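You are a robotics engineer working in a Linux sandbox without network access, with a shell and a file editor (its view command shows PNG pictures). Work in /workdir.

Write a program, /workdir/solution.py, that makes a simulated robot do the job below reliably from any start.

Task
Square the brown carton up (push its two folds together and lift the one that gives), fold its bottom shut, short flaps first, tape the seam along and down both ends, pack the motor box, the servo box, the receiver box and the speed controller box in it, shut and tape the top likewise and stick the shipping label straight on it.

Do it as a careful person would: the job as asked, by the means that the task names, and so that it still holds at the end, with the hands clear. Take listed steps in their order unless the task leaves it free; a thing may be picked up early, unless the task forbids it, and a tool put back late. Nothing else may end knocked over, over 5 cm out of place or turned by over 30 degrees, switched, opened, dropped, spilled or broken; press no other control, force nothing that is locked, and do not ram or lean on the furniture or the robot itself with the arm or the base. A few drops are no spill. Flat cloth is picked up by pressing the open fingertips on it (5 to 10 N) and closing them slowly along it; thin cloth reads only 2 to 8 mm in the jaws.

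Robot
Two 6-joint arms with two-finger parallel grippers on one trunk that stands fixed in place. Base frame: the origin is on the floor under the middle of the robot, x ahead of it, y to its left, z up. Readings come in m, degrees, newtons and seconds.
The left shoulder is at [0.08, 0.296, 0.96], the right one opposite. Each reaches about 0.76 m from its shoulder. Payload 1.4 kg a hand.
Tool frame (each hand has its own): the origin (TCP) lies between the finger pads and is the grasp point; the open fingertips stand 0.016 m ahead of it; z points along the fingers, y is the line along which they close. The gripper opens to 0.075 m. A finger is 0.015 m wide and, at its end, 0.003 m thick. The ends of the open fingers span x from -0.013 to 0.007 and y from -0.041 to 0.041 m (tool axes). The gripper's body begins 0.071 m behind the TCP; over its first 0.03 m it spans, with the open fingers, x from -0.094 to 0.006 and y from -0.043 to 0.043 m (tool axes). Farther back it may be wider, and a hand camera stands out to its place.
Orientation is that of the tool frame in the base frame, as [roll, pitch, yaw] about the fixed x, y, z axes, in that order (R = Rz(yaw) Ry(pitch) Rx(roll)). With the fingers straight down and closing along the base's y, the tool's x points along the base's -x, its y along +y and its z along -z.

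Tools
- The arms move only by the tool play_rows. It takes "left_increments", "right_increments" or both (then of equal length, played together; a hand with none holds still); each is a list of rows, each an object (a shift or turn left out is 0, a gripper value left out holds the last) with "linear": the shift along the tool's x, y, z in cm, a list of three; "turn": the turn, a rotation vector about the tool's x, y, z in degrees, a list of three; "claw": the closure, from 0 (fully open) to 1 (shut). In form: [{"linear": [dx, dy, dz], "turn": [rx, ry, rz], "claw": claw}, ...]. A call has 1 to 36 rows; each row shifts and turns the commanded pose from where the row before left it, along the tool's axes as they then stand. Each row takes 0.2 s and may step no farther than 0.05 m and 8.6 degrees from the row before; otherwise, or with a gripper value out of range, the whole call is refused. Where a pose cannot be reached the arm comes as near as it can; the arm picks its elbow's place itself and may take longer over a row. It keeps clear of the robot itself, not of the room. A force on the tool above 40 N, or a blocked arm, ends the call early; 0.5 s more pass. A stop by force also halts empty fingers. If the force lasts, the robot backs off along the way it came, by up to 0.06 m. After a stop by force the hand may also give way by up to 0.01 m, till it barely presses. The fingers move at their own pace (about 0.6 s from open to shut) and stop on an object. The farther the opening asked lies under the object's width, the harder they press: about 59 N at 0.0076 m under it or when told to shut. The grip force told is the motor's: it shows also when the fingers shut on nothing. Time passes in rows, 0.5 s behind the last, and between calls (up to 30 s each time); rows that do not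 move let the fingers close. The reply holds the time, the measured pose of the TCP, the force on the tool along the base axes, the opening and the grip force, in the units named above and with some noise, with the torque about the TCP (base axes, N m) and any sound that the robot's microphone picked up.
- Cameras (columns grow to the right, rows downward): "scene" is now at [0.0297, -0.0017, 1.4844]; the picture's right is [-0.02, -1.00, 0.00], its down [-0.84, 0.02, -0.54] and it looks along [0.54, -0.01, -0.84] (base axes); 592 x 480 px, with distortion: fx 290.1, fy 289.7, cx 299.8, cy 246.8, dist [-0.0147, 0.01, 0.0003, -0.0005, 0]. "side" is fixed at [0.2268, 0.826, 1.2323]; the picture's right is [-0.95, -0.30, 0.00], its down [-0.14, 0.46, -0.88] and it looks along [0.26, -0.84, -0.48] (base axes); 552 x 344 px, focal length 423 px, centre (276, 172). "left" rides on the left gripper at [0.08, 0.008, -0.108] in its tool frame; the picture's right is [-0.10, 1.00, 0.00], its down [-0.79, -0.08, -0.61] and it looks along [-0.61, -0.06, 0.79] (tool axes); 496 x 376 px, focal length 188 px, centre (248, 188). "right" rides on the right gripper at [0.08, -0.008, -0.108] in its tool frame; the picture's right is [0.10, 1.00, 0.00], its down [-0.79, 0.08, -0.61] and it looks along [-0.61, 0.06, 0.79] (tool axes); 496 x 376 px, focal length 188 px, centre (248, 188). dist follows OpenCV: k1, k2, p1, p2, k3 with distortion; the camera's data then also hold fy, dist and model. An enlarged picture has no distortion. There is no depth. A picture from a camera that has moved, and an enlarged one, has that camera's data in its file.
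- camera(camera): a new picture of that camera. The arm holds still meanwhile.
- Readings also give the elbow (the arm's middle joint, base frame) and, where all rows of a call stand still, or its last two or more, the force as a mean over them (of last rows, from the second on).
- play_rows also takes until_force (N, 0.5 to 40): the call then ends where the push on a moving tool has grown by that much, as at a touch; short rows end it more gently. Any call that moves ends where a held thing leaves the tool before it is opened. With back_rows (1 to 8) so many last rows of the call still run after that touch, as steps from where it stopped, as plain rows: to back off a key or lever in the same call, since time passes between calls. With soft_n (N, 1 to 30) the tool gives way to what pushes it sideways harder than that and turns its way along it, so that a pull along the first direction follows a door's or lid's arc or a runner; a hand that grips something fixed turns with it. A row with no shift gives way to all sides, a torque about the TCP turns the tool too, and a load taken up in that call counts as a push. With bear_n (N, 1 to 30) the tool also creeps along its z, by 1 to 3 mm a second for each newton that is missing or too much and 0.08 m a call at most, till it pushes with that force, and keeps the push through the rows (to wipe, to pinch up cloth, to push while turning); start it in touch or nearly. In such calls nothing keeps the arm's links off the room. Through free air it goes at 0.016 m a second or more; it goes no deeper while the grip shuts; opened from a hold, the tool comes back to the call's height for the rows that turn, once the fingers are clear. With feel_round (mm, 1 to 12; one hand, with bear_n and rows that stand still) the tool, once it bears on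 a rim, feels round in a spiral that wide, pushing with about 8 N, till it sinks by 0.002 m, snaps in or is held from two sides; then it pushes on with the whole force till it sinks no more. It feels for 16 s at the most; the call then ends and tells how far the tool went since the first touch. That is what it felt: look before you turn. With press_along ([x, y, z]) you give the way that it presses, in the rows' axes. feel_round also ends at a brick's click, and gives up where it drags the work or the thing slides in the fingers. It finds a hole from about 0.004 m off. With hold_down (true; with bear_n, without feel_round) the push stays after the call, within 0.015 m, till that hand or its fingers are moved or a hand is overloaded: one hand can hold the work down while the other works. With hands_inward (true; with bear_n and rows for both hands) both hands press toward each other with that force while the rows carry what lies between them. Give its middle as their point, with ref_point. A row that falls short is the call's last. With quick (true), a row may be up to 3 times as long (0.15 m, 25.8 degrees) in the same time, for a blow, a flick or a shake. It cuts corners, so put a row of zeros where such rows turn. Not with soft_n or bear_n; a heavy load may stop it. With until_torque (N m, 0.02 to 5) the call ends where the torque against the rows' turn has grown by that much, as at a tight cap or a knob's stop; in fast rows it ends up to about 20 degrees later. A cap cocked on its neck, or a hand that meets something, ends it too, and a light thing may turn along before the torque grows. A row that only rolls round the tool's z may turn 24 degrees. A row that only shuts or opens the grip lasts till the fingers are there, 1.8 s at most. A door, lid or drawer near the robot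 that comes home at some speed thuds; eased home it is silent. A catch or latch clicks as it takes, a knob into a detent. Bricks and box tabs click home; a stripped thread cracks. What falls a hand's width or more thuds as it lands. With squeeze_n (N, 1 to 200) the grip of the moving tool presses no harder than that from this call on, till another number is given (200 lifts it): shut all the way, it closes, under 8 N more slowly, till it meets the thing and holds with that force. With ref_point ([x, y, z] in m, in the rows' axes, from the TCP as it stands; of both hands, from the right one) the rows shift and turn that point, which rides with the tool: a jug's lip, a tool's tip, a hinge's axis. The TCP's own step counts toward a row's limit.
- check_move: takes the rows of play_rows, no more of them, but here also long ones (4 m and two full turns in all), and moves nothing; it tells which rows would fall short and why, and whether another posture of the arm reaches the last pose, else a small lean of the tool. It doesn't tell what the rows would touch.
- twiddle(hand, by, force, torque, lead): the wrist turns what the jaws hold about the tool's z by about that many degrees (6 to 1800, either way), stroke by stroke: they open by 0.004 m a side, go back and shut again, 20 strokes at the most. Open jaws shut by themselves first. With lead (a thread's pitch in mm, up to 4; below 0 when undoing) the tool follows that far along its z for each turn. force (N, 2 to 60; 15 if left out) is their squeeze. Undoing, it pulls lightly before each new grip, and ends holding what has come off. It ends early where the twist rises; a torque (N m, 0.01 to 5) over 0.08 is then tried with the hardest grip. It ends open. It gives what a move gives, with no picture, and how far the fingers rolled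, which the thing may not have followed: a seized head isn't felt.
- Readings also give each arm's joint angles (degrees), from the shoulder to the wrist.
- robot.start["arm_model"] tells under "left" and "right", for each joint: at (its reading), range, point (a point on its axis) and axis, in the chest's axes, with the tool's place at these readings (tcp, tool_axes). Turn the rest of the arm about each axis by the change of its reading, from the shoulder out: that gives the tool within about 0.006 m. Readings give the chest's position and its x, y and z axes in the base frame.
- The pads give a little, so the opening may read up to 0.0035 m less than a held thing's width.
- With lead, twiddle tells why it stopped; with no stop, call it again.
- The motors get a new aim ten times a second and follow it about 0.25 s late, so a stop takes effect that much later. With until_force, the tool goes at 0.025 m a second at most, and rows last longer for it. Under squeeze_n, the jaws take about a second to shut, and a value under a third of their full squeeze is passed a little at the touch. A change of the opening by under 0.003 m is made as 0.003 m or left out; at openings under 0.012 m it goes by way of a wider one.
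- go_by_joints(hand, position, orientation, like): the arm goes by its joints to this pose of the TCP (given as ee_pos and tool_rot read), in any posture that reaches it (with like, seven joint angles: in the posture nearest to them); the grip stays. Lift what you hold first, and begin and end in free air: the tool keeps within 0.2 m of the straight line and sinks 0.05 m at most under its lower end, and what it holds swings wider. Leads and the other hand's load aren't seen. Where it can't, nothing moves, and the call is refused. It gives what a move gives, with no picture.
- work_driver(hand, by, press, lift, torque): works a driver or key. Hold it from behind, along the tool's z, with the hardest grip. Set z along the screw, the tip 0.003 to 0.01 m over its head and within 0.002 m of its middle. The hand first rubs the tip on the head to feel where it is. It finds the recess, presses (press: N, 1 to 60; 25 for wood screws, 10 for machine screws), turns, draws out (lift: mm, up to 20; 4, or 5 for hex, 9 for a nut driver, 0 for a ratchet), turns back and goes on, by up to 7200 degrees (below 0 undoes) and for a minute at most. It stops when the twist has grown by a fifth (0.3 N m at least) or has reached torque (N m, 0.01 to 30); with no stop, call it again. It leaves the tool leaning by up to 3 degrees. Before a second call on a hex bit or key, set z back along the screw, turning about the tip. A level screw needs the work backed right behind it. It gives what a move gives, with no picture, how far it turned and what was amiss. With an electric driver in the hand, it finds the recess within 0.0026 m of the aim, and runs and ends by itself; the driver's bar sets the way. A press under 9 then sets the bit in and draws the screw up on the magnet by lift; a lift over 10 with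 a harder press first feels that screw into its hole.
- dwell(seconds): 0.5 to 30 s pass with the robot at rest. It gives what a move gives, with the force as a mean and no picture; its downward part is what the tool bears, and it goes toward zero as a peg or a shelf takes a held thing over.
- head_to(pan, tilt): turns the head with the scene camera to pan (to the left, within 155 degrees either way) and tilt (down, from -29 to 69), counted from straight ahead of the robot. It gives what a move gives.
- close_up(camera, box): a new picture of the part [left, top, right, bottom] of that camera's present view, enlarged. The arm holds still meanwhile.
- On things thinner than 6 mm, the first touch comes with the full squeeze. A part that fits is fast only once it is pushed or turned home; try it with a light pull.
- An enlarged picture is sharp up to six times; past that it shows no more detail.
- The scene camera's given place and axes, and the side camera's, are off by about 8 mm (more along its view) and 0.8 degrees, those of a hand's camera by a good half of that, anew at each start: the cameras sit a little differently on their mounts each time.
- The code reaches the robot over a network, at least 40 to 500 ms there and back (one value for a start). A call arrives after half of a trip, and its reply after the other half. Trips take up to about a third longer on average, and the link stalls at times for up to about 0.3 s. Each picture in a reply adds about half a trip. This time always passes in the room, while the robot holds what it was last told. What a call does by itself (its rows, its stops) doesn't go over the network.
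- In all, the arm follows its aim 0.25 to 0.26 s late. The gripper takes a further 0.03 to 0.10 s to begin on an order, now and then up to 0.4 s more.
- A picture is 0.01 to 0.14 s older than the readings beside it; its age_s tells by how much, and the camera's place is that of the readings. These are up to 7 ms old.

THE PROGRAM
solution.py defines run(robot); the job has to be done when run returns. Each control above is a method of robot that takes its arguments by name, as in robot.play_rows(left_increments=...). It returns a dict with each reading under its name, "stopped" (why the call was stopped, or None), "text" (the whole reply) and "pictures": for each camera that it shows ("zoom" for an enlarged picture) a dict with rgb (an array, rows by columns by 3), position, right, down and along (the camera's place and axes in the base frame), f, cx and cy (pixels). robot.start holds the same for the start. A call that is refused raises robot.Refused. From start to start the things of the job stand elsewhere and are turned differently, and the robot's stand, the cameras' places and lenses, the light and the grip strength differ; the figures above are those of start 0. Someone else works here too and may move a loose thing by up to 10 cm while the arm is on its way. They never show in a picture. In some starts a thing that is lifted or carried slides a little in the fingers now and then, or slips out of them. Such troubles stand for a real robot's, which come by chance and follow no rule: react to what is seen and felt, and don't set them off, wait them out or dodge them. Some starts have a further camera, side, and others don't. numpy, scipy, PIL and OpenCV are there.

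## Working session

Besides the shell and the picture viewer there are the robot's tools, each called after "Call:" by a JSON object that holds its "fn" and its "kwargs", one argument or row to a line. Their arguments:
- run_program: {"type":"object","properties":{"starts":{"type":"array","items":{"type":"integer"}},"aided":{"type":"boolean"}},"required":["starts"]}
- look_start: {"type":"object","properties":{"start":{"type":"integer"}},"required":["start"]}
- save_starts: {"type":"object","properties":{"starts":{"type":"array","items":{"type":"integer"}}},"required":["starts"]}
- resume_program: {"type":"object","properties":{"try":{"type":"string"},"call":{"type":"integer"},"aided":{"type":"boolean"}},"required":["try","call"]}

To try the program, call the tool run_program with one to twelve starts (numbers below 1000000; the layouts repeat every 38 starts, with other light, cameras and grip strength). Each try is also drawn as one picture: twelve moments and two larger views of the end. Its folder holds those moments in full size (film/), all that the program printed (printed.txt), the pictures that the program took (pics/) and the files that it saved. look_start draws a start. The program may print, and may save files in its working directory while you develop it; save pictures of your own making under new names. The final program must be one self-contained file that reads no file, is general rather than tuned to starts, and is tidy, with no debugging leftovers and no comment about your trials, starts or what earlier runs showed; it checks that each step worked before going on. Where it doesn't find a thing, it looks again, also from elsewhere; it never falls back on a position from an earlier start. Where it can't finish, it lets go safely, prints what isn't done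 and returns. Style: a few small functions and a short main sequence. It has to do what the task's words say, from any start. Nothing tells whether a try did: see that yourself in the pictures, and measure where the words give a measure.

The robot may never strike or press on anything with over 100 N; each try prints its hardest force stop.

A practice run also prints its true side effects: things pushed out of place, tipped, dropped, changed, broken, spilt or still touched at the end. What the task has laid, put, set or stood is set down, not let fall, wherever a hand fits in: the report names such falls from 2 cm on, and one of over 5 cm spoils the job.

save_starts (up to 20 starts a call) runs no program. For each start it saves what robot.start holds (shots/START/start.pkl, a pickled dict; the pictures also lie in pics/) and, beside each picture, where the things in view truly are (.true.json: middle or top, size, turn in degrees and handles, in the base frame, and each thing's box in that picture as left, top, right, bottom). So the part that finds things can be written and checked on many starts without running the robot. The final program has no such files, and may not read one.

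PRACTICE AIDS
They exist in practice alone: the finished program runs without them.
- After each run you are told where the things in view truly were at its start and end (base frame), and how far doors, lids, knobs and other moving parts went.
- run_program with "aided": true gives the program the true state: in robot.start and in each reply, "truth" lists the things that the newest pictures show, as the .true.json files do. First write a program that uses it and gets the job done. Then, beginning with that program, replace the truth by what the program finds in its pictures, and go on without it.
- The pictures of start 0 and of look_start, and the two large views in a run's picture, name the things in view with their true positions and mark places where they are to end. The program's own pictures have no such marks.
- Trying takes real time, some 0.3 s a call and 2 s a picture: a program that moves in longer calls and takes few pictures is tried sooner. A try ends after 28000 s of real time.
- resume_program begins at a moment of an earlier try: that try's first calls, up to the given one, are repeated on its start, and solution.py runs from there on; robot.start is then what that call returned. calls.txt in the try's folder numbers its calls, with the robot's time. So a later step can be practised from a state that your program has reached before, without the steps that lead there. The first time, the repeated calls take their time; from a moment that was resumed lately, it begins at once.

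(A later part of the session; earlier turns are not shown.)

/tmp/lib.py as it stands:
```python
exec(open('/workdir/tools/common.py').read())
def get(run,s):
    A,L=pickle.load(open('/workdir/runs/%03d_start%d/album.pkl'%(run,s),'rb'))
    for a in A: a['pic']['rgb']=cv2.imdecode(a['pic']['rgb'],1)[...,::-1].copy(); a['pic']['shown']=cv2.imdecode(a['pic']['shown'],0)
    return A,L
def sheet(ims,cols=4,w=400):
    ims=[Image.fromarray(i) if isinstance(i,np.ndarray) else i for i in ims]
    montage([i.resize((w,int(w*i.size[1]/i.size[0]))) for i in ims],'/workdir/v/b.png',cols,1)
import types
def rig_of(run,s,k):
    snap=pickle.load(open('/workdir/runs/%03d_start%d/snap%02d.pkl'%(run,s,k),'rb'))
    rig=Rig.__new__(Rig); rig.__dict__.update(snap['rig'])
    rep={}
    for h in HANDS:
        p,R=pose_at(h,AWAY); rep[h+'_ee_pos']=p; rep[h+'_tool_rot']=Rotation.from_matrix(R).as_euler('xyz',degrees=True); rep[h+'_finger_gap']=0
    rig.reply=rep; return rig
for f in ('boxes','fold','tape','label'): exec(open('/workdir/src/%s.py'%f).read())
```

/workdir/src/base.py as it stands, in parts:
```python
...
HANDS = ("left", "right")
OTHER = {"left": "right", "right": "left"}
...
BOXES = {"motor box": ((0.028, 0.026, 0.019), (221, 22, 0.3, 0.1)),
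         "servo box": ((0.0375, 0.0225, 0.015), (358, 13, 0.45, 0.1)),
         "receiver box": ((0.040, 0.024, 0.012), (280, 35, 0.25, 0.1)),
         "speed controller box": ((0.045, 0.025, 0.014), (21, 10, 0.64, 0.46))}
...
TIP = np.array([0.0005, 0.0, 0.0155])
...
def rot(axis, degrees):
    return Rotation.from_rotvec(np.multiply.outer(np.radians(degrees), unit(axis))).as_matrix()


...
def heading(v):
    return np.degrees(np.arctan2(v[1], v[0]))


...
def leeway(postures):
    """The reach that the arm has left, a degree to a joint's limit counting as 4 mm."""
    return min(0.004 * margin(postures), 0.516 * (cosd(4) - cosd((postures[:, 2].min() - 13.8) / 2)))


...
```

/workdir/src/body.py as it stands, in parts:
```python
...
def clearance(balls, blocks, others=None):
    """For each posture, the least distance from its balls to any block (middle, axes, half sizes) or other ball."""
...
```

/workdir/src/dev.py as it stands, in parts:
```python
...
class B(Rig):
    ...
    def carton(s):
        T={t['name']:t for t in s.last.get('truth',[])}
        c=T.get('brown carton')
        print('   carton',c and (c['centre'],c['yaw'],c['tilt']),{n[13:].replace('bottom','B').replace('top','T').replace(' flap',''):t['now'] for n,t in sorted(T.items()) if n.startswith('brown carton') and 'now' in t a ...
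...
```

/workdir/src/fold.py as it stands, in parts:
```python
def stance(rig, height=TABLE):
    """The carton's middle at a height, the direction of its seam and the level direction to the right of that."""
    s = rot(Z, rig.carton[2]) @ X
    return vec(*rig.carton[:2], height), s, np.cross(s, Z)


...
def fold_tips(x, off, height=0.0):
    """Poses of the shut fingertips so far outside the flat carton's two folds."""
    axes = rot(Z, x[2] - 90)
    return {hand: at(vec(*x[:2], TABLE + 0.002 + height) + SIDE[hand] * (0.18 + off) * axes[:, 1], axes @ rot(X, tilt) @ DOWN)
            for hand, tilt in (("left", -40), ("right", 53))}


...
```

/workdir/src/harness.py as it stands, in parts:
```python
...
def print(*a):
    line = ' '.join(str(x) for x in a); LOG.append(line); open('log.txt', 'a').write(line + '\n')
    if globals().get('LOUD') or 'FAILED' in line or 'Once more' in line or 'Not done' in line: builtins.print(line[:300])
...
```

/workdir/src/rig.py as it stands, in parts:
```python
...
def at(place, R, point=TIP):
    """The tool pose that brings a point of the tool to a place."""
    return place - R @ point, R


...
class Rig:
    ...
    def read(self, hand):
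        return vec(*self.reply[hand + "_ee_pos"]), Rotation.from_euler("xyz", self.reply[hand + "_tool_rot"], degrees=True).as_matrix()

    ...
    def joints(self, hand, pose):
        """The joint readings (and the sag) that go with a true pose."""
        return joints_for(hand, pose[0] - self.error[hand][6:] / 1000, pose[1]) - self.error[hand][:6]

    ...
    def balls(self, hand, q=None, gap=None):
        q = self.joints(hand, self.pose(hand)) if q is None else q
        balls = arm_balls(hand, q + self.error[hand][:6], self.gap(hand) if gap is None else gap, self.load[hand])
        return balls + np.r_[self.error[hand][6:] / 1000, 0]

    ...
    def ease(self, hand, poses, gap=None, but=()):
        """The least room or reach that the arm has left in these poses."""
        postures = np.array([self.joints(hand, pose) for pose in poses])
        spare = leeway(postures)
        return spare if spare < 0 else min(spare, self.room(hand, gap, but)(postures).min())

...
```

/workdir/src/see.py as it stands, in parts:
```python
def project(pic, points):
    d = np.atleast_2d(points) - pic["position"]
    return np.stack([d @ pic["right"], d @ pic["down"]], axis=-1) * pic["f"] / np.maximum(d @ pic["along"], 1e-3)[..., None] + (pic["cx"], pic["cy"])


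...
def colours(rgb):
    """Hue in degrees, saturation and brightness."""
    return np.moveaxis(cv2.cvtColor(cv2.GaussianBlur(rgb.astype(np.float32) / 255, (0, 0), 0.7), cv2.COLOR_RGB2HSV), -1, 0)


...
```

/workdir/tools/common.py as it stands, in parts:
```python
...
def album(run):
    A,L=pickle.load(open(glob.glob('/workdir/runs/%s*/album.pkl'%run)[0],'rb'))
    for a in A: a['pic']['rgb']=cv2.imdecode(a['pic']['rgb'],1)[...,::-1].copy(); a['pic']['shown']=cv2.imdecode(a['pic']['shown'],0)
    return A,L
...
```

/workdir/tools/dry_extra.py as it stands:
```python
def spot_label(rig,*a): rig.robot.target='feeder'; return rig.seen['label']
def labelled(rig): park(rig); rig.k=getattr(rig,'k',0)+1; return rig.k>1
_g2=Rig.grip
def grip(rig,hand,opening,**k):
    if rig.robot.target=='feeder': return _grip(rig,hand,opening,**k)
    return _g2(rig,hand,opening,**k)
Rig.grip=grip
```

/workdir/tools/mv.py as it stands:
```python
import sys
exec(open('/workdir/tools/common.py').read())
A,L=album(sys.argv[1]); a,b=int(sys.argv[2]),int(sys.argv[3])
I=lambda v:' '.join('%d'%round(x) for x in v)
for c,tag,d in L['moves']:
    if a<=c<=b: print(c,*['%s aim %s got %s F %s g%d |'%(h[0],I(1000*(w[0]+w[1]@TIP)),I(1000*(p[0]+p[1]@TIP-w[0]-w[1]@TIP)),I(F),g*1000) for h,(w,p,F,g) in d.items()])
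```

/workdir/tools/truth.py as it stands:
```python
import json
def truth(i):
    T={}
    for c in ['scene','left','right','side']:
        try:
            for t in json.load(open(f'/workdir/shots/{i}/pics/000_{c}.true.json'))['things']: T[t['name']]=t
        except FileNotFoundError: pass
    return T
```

```bash
cd /workdir; cat > /tmp/a.py <<'E'
exec(open('/tmp/lib.py').read())
for s in (2,7):
    rig=rig_of(109,s,2); print(s, rig.things['feeder'][0][0], heading(rig.things['feeder'][0][1][:,0]))
    for y in (-0.06,-0.04,-0.02,0,0.02):
        out=[]
        for x0,yaw in ((0.355,90),(0.355,95),(0.34,90)):
            x=np.r_[x0,y,yaw,rig.carton[3:]]; P=fold_tips(x,0.02)
            out.append([round(1000*rig.ease(h,[P[h]],0,['table','carton',OTHER[h],*BOXES])) for h in HANDS]+[round(1000*leeway(rig.joints(h,P[h])[None])) for h in HANDS])
        x=np.r_[0.355,y,90,rig.carton[3:]]; P=fold_tips(x,0.02)['left']; tip=P[0]+P[1]@TIP
        sw=[round(1000*rig.ease('left',[at(tip,rot(Z,t)@P[1])],0,['table','carton','right',*BOXES])) for t in (-10,10,20)]
        b=rig.balls('left',rig.joints('left',P),0)[0]; k=np.argmin([clearance(v[None],rig.things['feeder']) for v in b])
        print(y,out,sw,k,b[k])
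E
python3 /tmp/a.py; sed -n 1,200p tools/dry.py | cut -c1-220 | head -n 90
```

```text
2 [0.5258 0.2705 0.758 ] -0.22984557290770624
-0.06 [[3, 84, 191, 158], [27, 112, 193, 128], [18, 69, 192, 159]] [-11, 16, 28] 22 [0.4325 0.2267 0.7818 0.017 ]
-0.04 [[3, 85, 190, 154], [27, 112, 192, 137], [18, 69, 190, 154]] [-11, 16, 28] 22 [0.4325 0.2467 0.7818 0.017 ]
-0.02 [[3, 84, 190, 150], [27, 112, 191, 145], [18, 70, 190, 150]] [-11, 16, 28] 22 [0.4325 0.2667 0.7818 0.017 ]
0 [[3, 84, 188, 147], [27, 112, 190, 150], [18, 69, 190, 147]] [-11, 16, 28] 22 [0.4325 0.2867 0.7818 0.017 ]
0.02 [[3, 84, 183, 145], [27, 112, 190, 147], [18, 70, 191, 145]] [-11, 16, 28] 22 [0.4325 0.3067 0.7818 0.017 ]
7 [0.5313 0.2688 0.758 ] -3.352285726893527
-0.06 [[6, 84, 201, 158], [29, 112, 173, 128], [21, 69, 192, 161]] [-8, 18, 30] 22 [0.4325 0.2267 0.7818 0.017 ]
-0.04 [[6, 84, 200, 155], [30, 112, 175, 136], [21, 70, 194, 156]] [-7, 19, 31] 21 [0.4325 0.2252 0.7998 0.017 ]
-0.02 [[7, 84, 199, 151], [31, 112, 178, 144], [22, 69, 197, 152]] [-6, 21, 32] 21 [0.4325 0.2452 0.7998 0.017 ]
0 [[9, 84, 200, 149], [32, 112, 183, 152], [23, 69, 200, 149]] [-5, 22, 33] 21 [0.4325 0.2652 0.7998 0.017 ]
0.02 [[10, 84, 201, 147], [32, 112, 190, 149], [24, 70, 201, 147]] [-4, 23, 34] 21 [0.4325 0.2852 0.7998 0.017 ]
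import sys,time,traceback,glob,pickle,os
sys.path.insert(0,'/workdir/tools')
from truth import truth
exec(''.join(open('/workdir/src/%s.py'%n).read() for n in 'base body see carton rig look boxes fold tape label steps'.split() if os.path.exists('/workdir/src/%s.py'%n)).replace('> 0.203','> 0'))
np.set_printoptions(precision=3,suppress=True,linewidth=200,legacy='1.25')
class Fake:
    Refused=RuntimeError
    def __init__(s):
        s.P={h:pose_at(h,AWAY) for h in HANDS}; s.g={h:OPEN for h in HANDS}; s.width=0; s.calls=0; s.worst={}; s.start=s.reply()
    def reply(s):
        r=dict(stopped=None,text='heard: rip',clock=0)
        for h in HANDS: r.update({h+'_ee_pos':s.P[h][0],h+'_tool_rot':Rotation.from_matrix(s.P[h][1]).as_euler('xyz',degrees=True),h+'_contact_force':[0,0,0],h+'_finger_gap':s.g[h]})
        return r
    def dwell(s,**k): return s.reply()
    def low(s,key,v):
        if v<s.worst.get(key,(9,))[0]: s.worst[key]=(v,[f.name for f in traceback.extract_stack() if f.filename=='<string>' and f.name not in ('<lambda>','must','move','persist','act','<module>')][-2:])
    def play_rows(s,left_increments=None,right_increments=None,**k):
        s.calls+=1; rig=s.rig; Q={}; n=len(left_increments or right_increments)
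        for h,rows in (('left',left_increments),('right',right_increments)):
            Q[h]=[]
            for r in rows or [None]*n:
                if r:
                    p,R=s.P[h]; s.P[h]=p+R@vec(*r['linear'])/100,R@Rotation.from_rotvec(r['turn'],degrees=True).as_matrix()
                    if 'claw' in r: s.g[h]=max(OPEN*(1-r['claw']),s.width if h==s.hand else 0) if s.width else OPEN*(1-r['claw'])
                Q[h].append(joints_for(h,*s.P[h]))
        s.width=0; B={h:arm_balls(h,np.array(Q[h]),s.g[h],rig.load[h]) for h in HANDS}
        for h,rows in (('left',left_increments),('right',right_increments)):
            if rows:
                s.low('joint'+h[0],margin(np.array(Q[h]))/1000)
                s.low('fixed',clearance(B[h],FIXED).min())
                for name,parts in rig.things.items():
                    if name not in ('table','carton',s.target): s.low(name,clearance(B[h],parts).min())
                nl=len(rig.load[h]); s.low('table',clearance(B[h][:,14:B[h].shape[1]-nl],[TABLE_BLOCK]).min())
        D=np.array([cdist(l[:,:3],r[:,:3])-l[:,3:]-r[:,3] for l,r in zip(B['left'],B['right'])]); s.low('arms',D.min())
        if VERB>1 and D.min()<LIM: print('  arms',s.calls,round(1000*D.min()),np.unravel_index(D.argmin(),D.shape),D.shape,'L' if left_increments else '','R' if right_increments else '')
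        return s.reply()
def world(i):
    T=truth(i); robot=Fake(); rig=robot.rig=Rig(robot); robot.target=None
    pic=pickle.load(open(f'/workdir/shots/{i}/start.pkl','rb'))['pictures']['scene']; E=pickle.load(open('/workdir/v/lay.pkl','rb'))[i]
    rig.edges=E['edges']; rig.things['card']=[E['card']]; rig.things['bench']=side_bench(*rig.edges[:2])
    for n in BOXES: note(rig,n,(vec(*E[n][0]),rot(Z,E[n][1]),vec(*BOXES[n][0])))
    note(rig,'label',(vec(*E['label'][0]),rot(Z,wrap(E['label'][1]+90,180))))
    G=rot(Z,E['gun'][1]); note(rig,'tape gun',(vec(*E['gun'][0])+G@vec(0.1415,-0.0505,0),G))
    c,y=E['carton']; note_carton(rig,np.r_[(vec(*c)+0.075*rot(Z,y)@X)[:2],y+180,2,np.zeros(8)],0)
    return rig
Rig.picture=lambda rig,*a: rig
def find(rig,name,pictures=None): return note(rig,name,rig.seen[name])
def fit_carton(rig,*a): return 1,rig.carton,rig.roll
def carton_edges(*a): pass
def spot_slide(*a): return 0.0
def spot_box(rig,name,floor): rig.robot.target=name; return rig.seen[name]
def spot_handle(rig,gun): rig.robot.target='tape gun'; return gun
_grip=Rig.grip
def grip(rig,hand,opening,**k):
    t=rig.robot.target
    if opening==0 and t: rig.robot.hand=hand; rig.robot.width={'tape gun':0.022,'label':0.0001}.get(t) or 2*rig.seen[t][2][1]
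    return _grip(rig,hand,opening,**k)
Rig.grip=grip
def in_carton(rig,name): rig.travel('right',slot_way(rig,name)[0]); return name not in rig.things
def taped(rig): park(rig); return rig.carton[upper_flaps(rig,0)].min()>85 and far_end_picture(rig)
_roller_at=roller_at
def roller_at(rig,along,height,tilt,*f): return _roller_at(rig,along,height,tilt)
_rp=roller_place
def roller_place(rig):
    w=rig.pose; rig.pose=rig.aim; r=_rp(rig); del rig.pose; return r
_shift=shift_box
def shift_box(rig,name,w):
    a=rig.seen[name][0]; r=_shift(rig,name,w); LOG.append(name[:3]+('%s>%s'%((a[:2]*100).round().astype(int),(r[0][:2]*100).round().astype(int)) if r else '!')); return r
if os.path.exists('/workdir/tools/dry_extra.py'): exec(open('/workdir/tools/dry_extra.py').read())
_order=Rig.order
def order(rig,hand,pose):
    try: return _order(rig,hand,pose)
    except Trouble: print('  reach',hand,rig.joints(hand,pose).round(),[f.name for f in traceback.extract_stack() if f.filename=='<string>'][-5:]); raise
Rig.order=order
def go(i,last=99):
    global LOG
    LOG=[]; rig=world(i); t0=time.time(); out=[]
    for step in STEPS[1:last]:
        rig.robot.worst={}
        try: step(rig)
        except Exception as e:
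            out.append('FAIL %s %r %s'%(step.__name__,e,[f.name for f in traceback.extract_tb(e.__traceback__)][-3:])); break
        finally: out+=['%s:%s %d(%s)'%(step.__name__[:9],k[:6],round(v*1000),'/'.join(w)) for k,(v,w) in rig.robot.worst.items() if v<LIM]
    print(i,'calls',rig.robot.calls,'cpu %d'%(time.time()-t0),*(LOG if VERB else [len(LOG)]),*out,flush=True); return rig
LIM=float(os.environ.get('LIM',0.001)); VERB=int(os.environ.get('V',0))
if __name__=='__main__':
    import multiprocessing as mp
    def f(i): go(i,int(os.environ.get('LAST',99)))
    with mp.Pool(2) as P: P.map(f,[int(a) for a in sys.argv[1:]] or range(38),1)
```

```bash
cd /workdir; for s in 1 3 5; do echo "--- $s"; grep -vE "roller|heard: rip|gun in hand" runs/109_start$s/log.txt | sed -n '/== 2 clear/,$p' | grep -B7 -A2 "Once more" | cut -c1-150;  grep -E "^==|label at|slide|heard: [^r]" runs/109_start$s/log.txt | sed -E 's/ done: call//; s/, clock.*//; s/== [0-9]+//' | tr '\n' ';' | tr -s ' '; echo; done; python3 tools/mv.py 109_start1 420 470 | grep -iE "pack" | cut -c1-150 | head -n 5
```

```text
--- 1
   #395 carton r270 403 2 95 90 | -12 -6 s0.16 err -1 1 0 -1 ?
== 12 spread_long_flaps done: call 395, clock 1066, cpu 8
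   #402 carton r270 403 2 95 90 | -54 -60 s0.17 err -1 0 0 -1 ?
   #430 carton r270 399 6 92 90 | -54 -57 s0.16 err -1 1 0 -1 ?
   #445 note servo box [ 0.383 -0.261  0.735] [ -6. 163. -60.] 28
   #472 carton r270 400 10 95 90 | -54 -60 s0.15 err -1 0 0 0 ?
   #473 note receiver box [ 0.6987 -0.1445  0.732 ] [-8.  4.  0.] -1
Once more, since the receiver box is not in the fingers.
   #489 carton r270 400 10 95 90 | -54 -57 s0.15 err -1 1 0 0 ?
   #490 note receiver box [ 0.7207 -0.158   0.732 ] [-7.  2.  0.] 0
 calibrate 127; #167 slide servo box 0.006 5 1 1; clear_table 200; lay_straight 208; square_up 229; stand_up 240; fold_short_flaps 252; ready_gun 269; fold_long_flaps 293; #335 tape_seam heard: snap; tape_seam 350; turn_upright 373; spread_short_flaps 383; spread_long_flaps 395; #499 slide receiver box 0.006 16 -6 -3; pack 553; fold_short_flaps 567; fold_long_flaps 591; #644 tape_seam heard: snap; tape_seam 654; return_gun 671; #702 label at -10 -19 0.825 turn -1.0; label_carton 702;
--- 3
   #320 bare 3 of 15
   #321 carton r90 440 79 35 90 |  s0.11 err 2 1 1 0 ?
   #330 carton r90 424 79 37 90 |  s0.09 err 3 1 1 0 ?
   #331 carton r90 423 79 37 90 | 30 60 s0.13 err 2 1 1 0 ?
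   #344 carton r90 432 68 37 90 | 33 60 s0.14 err 2 1 1 0 ?
   #357 carton r90 440 58 37 90 | 27 60 s0.14 err 1 1 1 0 ?
   #370 carton r90 451 46 37 90 | 24 63 s0.14 err 3 1 1 0 ?
Once more, since the long flaps do not fold.
   #371 carton r90 451 46 37 90 |  s0.14 err 3 1 1 0 ?
== 9 tape_seam done: call 375, clock 890, cpu 37
--
   #421 carton r270 380 -1 91 90 | -60 -57 s0.12 err 2 0 0 -1 ?
== 11 spread_short_flaps done: call 421, clock 1107, cpu 22
   #422 carton r270 379 -1 92 92 | 0 3 s0.13 err 1 -1 0 0 ?
   #433 carton r270 377 0 94 92 | -12 -6 s0.14 err 1 0 0 1 ?
== 12 spread_long_flaps done: call 433, clock 1156, cpu 7
   #440 carton r270 376 0 94 92 | -57 -57 s0.14 err 0 0 0 1 ?
   #467 carton r270 374 5 91 92 | -57 -57 s0.15 err 1 -1 0 1 ?
Once more, since the servo box is not in the fingers.
   #484 carton r270 374 5 90 90 | -57 -57 s0.13 err 1 1 0 0 ?
   #485 note servo box [ 0.4004 -0.4477  0.7425] [-5.  7.  7.] 1
 calibrate 126; clear_table 176; lay_straight 177; square_up 199; stand_up 212; fold_short_flaps 224; ready_gun 241; fold_long_flaps 265; #308 tape_seam heard: snap; tape_seam 375; turn_upright 410; spread_short_flaps 421; spread_long_flaps 433; #520 slide receiver box 0.016 19 1 -1; pack 573; fold_short_flaps 587; fold_long_flaps 611; #656 tape_seam heard: snap; tape_seam 666; return_gun 683; #714 label at -6 -25 0.825 turn 0.0; label_carton 714;
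--- 5
 calibrate 126; #212 slide speed controller box 0.012 13 4 2; clear_table 223; lay_straight 238; square_up 259; stand_up 270; fold_short_flaps 282; ready_gun 299; fold_long_flaps 324; #367 tape_seam heard: snap; tape_seam 382; turn_upright 415; spread_short_flaps 426; spread_long_flaps 438; #511 slide receiver box 0.006 6 5 0; pack 549; fold_short_flaps 564; fold_long_flaps 589; #614 tape_seam heard: snap, rip; #617 tape_seam heard: snap; #672 tape_seam heard: snap; tape_seam 682; return_gun 699; #729 label at -12 -29 0.825 turn 2.0; label_carton 729;
```

```bash
cd /workdir; sed -n '/== 15 fold_long/,/== 16/p' runs/109_start5/log.txt | sed -E 's/([0-9]\.[0-9]{3})[0-9]+/\1/g; s/ gap.*//; s/tape_seam //; s/roller //' | cut -c4-100 | head -n 34;  sed -n '/== 15 fold_long/,/== 16/p' runs/109_start3/log.txt | sed -E 's/([0-9]\.[0-9]{3})[0-9]+/\1/g; s/ gap.*//; s/tape_seam //; s/roller //' | cut -c4-100 | sed -n 8,20p; cat > /tmp/a.py <<'E'
exec(open('/tmp/lib.py').read())
ims=[]
for s,calls in ((3,(320,372)),(5,range(614,640))):
    A,L=get(109,s)
    for a in A:
        if 'line' in a and len(a['line'])==15 and a['call'] in calls:
            im=a['pic']['rgb'].copy()
            for u in project(a['pic'],a['line']): cv2.circle(im,np.int32(u).tolist(),1,(0,255,0),-1)
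            cv2.putText(im,'%d #%d'%(s,a['call']),(5,25),0,0.9,(0,0,255),2); ims.append(im)
print(len(ims)); sheet(ims,3,480)
E
python3 /tmp/a.py
```

```text
15 fold_long_flaps done: call 589, clock 1455, cpu 10
#590 carton r270 428 80 36 92 |  s0.16 err -3 -4 0 0 ?
#592 carton r270 428 80 37 92 |  s0.16 err -3 -3 0 1 ?
#593 carton r270 428 80 36 92 | 48 54 s0.16 err -3 -4 0 0 ?
#594 note tape gun [0.319 0.485  0.749 ] [-4. -8.  0.] 0
#597 handle 4 7 0 ('err', '-1 0 0', -0.8)
#603 gun in hand 68 -18 10
#607 gun in hand 68 -19 10
#607 carton r270 431 73 34 92 |  s0.11 err -3 -3 0 0 1 flaps ? 90 ? 90 89 90 90 90
#610 (-0.14, -0.04, -8) at -141 -3 -40 al -8 shift 0 2
#611 heard: rip
#611 (-0.116, -0.04, -8, 5) at -112 -2 -39 al -9 shift 0 3
#612 heard: rip
#612 (-0.092, 0.024, -6) at -84 0 24 al -6 shift 8 3
#613 (-0.088, 0.012, -6, 0, 2) at -81 3 15 al -6 shift 8 1
#614 heard: snap, rip
#614 (-0.085, 0.012, -6, 0, 8) at -82 0 12 al -6 shift 8 1
#615 heard: rip
#615 (-0.063, 0.012, -2, 0, 8) at -61 0 11 al -1 shift 8 1
#617 heard: snap
#624 note tape gun [0.322 0.481 0.749 ] [ -1.  -9. -96.] -1
#626 carton r270 429 72 34 90 |  s0.09 err -2 -3 0 0 ?
#627 carton r270 430 73 34 92 |  s0.09 err -4 -3 0 0 ?
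#628 bare 10 of 15
#629 carton r270 431 73 34 92 |  s0.09 err -3 -3 0 0 ?
#630 carton r270 430 73 34 90 |  s0.09 err -2 -2 0 0 ?
#631 carton r270 430 73 34 92 | 78 60 s0.16 err -4 -3 0 0 ?
#632 note tape gun [0.317 0.473 0.749 ] [-3. -8.  0.] 1
#634 handle 3 6 0 ('err', '-1 -1 0', -1.0)
#640 gun in hand 68 -19 11
#644 gun in hand 68 -19 11
#644 carton r270 431 73 34 92 |  s0.11 err -3 -3 0 0 1 flaps 90 ? ? 90 90 90 90 90
#647 (-0.14, -0.04, -8) at -140 -3 -40 al -8 shift 0 2
#648 heard: rip
#628 carton r270 431 72 33 90 |  s0.11 err 0 1 0 0 0 flaps ? 90 ? 90 88 90 90 90
#631 (-0.14, -0.04, -8) at -142 -6 -40 al -8 shift 0 4
#632 heard: rip
#632 (-0.116, -0.04, -8, 5) at -116 -1 -38 al -8 shift 0 4
#633 heard: rip
#633 (-0.092, 0.024, -6) at -87 1 26 al -6 shift 4 4
#634 (-0.088, 0.012, -6, 0, 2) at -85 2 15 al -6 shift 4 2
#635 heard: rip
#635 (-0.085, 0.012, -6, 0, 8) at -83 -2 12 al -6 shift 4 4
#636 heard: rip
#636 (-0.063, 0.012, -2, 0, 8) at -65 -1 12 al -1 shift 4 5
#638 heard: rip, rip
#638 (-0.005, 0.012, 8, 0, 8) at -9 -1 11 al 9 shift 4 5
3
```

View /workdir/v/b.png

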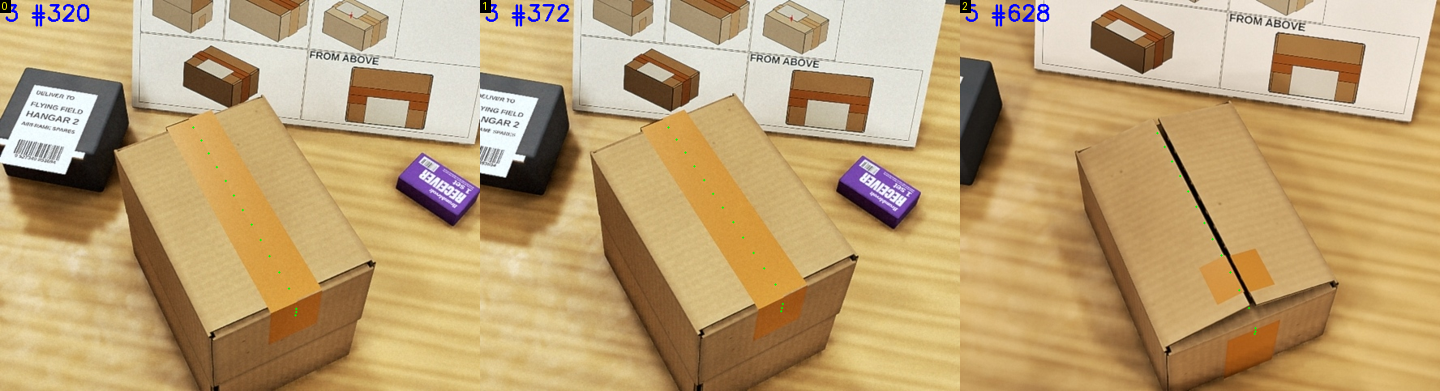

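```bash
cd /workdir; for f in runs/{09*,10*}_start*/log.txt; do awk -v f=$f '/heard: .*snap/{s=1;next} /roller \(-0\.[01]/{if(s)print f,$0} {s=0}' $f; done | cut -c1-140; echo; cat runs/{09*,10*}_start*/log.txt | grep "roller (-0.085, 0.012, -6, 0, 8)" | awk '{print $9,$11,$13,$15}' | tr '\n' ';'; cat > /tmp/a.py <<'E'
exec(open('/tmp/lib.py').read())
A,L=get(109,3); rig=rig_of(109,3,8)
for a in A:
    if 'fit' in a: x=a['fit']
    if 'line' in a and a['call'] in (320,372):
        rig.carton=x; pic=a['pic']; line=a['line']
        def colour(aside):
            u, v = np.clip(project(pic, line + np.multiply.outer((-aside, aside), stance(rig)[2])[:, None]).astype(int), 0, np.array(pic["shown"].shape[::-1]) - 1).T
            return colours(pic["rgb"])[:, v, u]
        print(a['call']); i,o=colour(0.005),colour(0.04)
        for k in range(3): print(i[k].min(axis=1).round(2),o[k].max(axis=1).round(2),sep='\n')
E
python3 /tmp/a.py
```

```text
runs/109_start5/log.txt    #614 roller (-0.085, 0.012, -6, 0, 8) at -82 0 12 al -6 shift 8 1 gap 22

-82 11 -6 6;-78 9 -6 7;-74 9 -6 13;-75 9 -6 11;-72 10 -6 11;-75 13 -6 7;-74 13 -7 7;-79 9 -6 9;-79 10 -6 6;-80 10 -6 6;-85 10 -6 5;-81 11 -6 4;-83 12 -6 4;-78 13 -6 9;-82 12 -6 8;-83 12 -6 8;320
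[36.56 36.24 36.07 36.3  36.16 36.09 36.29 36.2  36.67 36.76 36.48 37.22 27.24 27.36 27.39]
[42.82 41.65 42.06 41.79 41.63 40.1  40.45 40.01 40.17 40.69 40.45 40.15 30.41 30.16 31.66]
[0.69 0.69 0.68 0.67 0.66 0.64 0.63 0.6  0.58 0.57 0.56 0.55 0.85 0.84 0.84]
[0.4  0.41 0.42 0.43 0.44 0.45 0.46 0.47 0.44 0.45 0.44 0.44 0.61 0.61 0.62]
[0.85 0.84 0.84 0.84 0.84 0.84 0.84 0.84 0.84 0.85 0.85 0.85 0.58 0.59 0.6 ]
[0.84 0.82 0.83 0.84 0.81 0.81 0.82 0.8  0.8  0.82 0.81 0.81 0.53 0.53 0.53]
372
[36.86 36.24 35.93 35.97 36.21 36.24 35.87 36.05 36.25 35.83 36.08 35.77 27.64 27.3  27.58]
[41.9  41.65 42.11 42.59 41.65 40.   40.44 40.51 42.02 40.17 40.18 41.25 30.58 30.91 31.25]
[0.7  0.72 0.71 0.71 0.7  0.7  0.68 0.67 0.67 0.66 0.65 0.64 0.84 0.84 0.83]
[0.41 0.42 0.43 0.43 0.45 0.45 0.45 0.45 0.44 0.45 0.44 0.44 0.61 0.61 0.6 ]
[0.85 0.83 0.83 0.84 0.83 0.83 0.84 0.83 0.84 0.83 0.83 0.84 0.61 0.6  0.6 ]
[0.83 0.83 0.82 0.84 0.82 0.81 0.82 0.81 0.8  0.83 0.82 0.8  0.54 0.52 0.53]awk: fatal: cannot open file `runs/09*_start*/log.txt' for reading: No such file or directory
cat: 'runs/09*_start*/log.txt': No such file or directory
```

```bash
cd /workdir; ls runs | tr '\n' ' ' | cut -c1-600; df -h /workdir | tail -1; cat > /tmp/a.py <<'E'
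exec(open('/tmp/lib.py').read())
import re
for d in sorted(glob.glob('/workdir/runs/10*_start*/album.pkl')):
    run,s=map(int,re.findall(r'(\d+)_start(\d+)',d)[0]); A,L=get(run,s); x=None; out=[]
    for a in A:
        if 'fit' in a: x=a['fit']
        if 'line' in a and x is not None:
            pic=a['pic']; line=a['line']; n=np.cross(rot(Z,x[2])@X,Z)
            def colour(aside):
                u, v = np.clip(project(pic, line + np.multiply.outer((-aside, aside), n)[:, None]).astype(int), 0, np.array(pic["shown"].shape[::-1]) - 1).T
                return colours(pic["rgb"])[1:, v, u]
            ds,dv=colour(0.005).min(axis=2)-colour(0.04).max(axis=2); m=np.maximum(ds,0)+2*np.maximum(dv,0)
            out.append('%d:'%a['call']+(','.join('%d'%(100*v) for v in (np.sort(m[:12])[0],np.sort(m[:12])[1],np.sort(m[:12])[8],np.median(m[12:]))) if len(m)>3 else 'far%d'%(100*np.median(m))))
    if out: print(run,s,*out)
E
python3 /tmp/a.py
```

```text
003_start1 004_start1 005_start19 006_start19 007_start15 008_start15 009_start15 010_start15 011_start15 012_start15 013_start15 014_start15 015_start15 016_start15 017_start15 017_start6 018_start15 019_start15 020_start15 021_start15 022_start15 023_start15 024_start15 025_start15 026_start15 027_start15 028_start15 029_start15 030_start15 031_start15 032_start15 033_start15 034_start15 035_start15 036_start15 037_start15 038_start15 039_start15 040_start15 041_start15 042_start15 043_start15 044_start15 045_start15 046_start15 047_start15 048_start15 049_start15 050_start15 051_start15 052
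/dev/vda        252G  5.2G   76G   7% /
100 0 299:0,0,0,0 352:23,28,33,36 355:far4
100 10 267:0,0,0,0 319:20,22,30,35 362:19,22,27,33 419:18,20,27,35
100 3 416:0,0,0,0 466:19,19,27,36 519:23,24,29,37 522:far17
100 32 227:0,0,0,0 262:0,0,0,0 321:24,28,33,32 324:far28
100 4 316:0,0,0,0 366:30,33,36,38 369:far25
101 0 314:27,28,31,36 317:far25
109 0 277:0,0,0,0 330:27,28,32,35 333:far6 387:30,30,33,42 390:far0 443:29,30,34,42 446:far0
109 1 295:0,0,0,2 347:26,28,31,36 350:far28 593:0,0,0,0 651:23,24,31,27 654:far31
109 3 267:0,0,0,0 320:16,20,26,34 372:21,22,29,37 375:far35 613:0,0,0,0 663:19,19,25,31 666:far30
109 5 326:0,0,0,0 379:23,28,31,35 382:far21 591:0,0,0,0 628:0,0,0,27 679:22,23,28,33 682:far26
```

```bash
cd /workdir; cat tools/mv.py | cut -c1-250; python3 tools/mv.py 109_start1 474 482; python3 tools/mv.py 109_start1 491 500; python3 tools/mv.py 109_start3 468 478; cat > /tmp/a.py <<'E'
exec(open('/tmp/lib.py').read())
ims=[]
for s,calls,name in ((1,range(473,500),'receiver box'),(3,range(467,498),'servo box')):
    A,L=get(109,s)
    for a in A:
        if a['call'] in calls and a['tag']=='pack' and 'fit' not in a and name in a['truth'] and a['pic']['rgb'].shape!=(376,496,3):
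            im=a['pic']['rgb'].copy(); t=a['truth'][name]; print(s,a['call'],a['camera'],t['centre'],t['yaw'])
            cv2.putText(im,'%d #%d'%(s,a['call']),(5,25),0,0.9,(0,0,255),2); ims.append(im)
print(len(ims)); sheet(ims,4,330)
E
python3 /tmp/a.py
```

```text
import sys
exec(open('/workdir/tools/common.py').read())
A,L=album(sys.argv[1]); a,b=int(sys.argv[2]),int(sys.argv[3])
I=lambda v:' '.join('%d'%round(x) for x in v)
for c,tag,d in L['moves']:
    if a<=c<=b: print(c,*['%s aim %s got %s F %s g%d |'%(h[0],I(1000*(w[0]+w[1]@TIP)),I(1000*(p[0]+p[1]@TIP-w[0]-w[1]@TIP)),I(F),g*1000) for h,(w,p,F,g) in d.items()])
475 r aim 681 -135 799 got 1 3 0 F -6 -3 0 g72 |
478 r aim 681 -135 769 got 0 3 -2 F 12 6 -2 g72 |
479 r aim 682 -138 771 got 0 4 -3 F -1 0 -2 g72 |
480 r aim 681 -138 731 got 1 3 1 F 0 0 0 g72 |
481 r aim 681 -138 731 got 1 3 -1 F 5 4 -1 g0 |
482 r aim 681 -138 731 got 1 3 -1 F 3 2 -1 g19 |
491 r aim 721 -158 799 got 3 5 -1 F 6 2 -3 g72 |
494 r aim 724 -155 769 got 3 3 -1 F 11 4 -1 g72 |
495 r aim 722 -158 770 got 2 3 -2 F 13 6 -4 g72 |
496 r aim 722 -158 730 got 3 4 1 F -6 -2 3 g72 |
497 r aim 722 -158 730 got 2 3 0 F -14 -5 3 g51 |
498 r aim 724 -155 789 got 2 3 0 F 9 3 -2 g50 |
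500 r aim 383 -261 759 got 1 2 2 F 0 -1 3 g50 |
470 r aim 426 -395 805 got 2 1 0 F -1 0 2 g69 |
473 r aim 421 -401 775 got 3 0 2 F -6 1 0 g69 |
474 r aim 418 -402 773 got 3 0 1 F 1 0 1 g69 |
475 r aim 418 -402 733 got 2 1 0 F -2 0 2 g69 |
476 r aim 418 -402 733 got 2 1 0 F -3 0 0 g0 |
477 r aim 418 -402 733 got 4 2 0 F -2 1 0 g19 |
478 r aim 418 -404 782 got 2 2 -1 F 1 0 -4 g19 |
1 473 scene [0.707, -0.149, 0.732] 125.0
1 490 scene [0.728, -0.16, 0.732] 118.0
3 468 scene [0.438, -0.386, 0.735] 46.0
3 469 scene [0.438, -0.386, 0.735] 46.0
3 485 scene [0.405, -0.455, 0.735] 45.0
3 486 scene [0.405, -0.455, 0.735] 45.0
6
```

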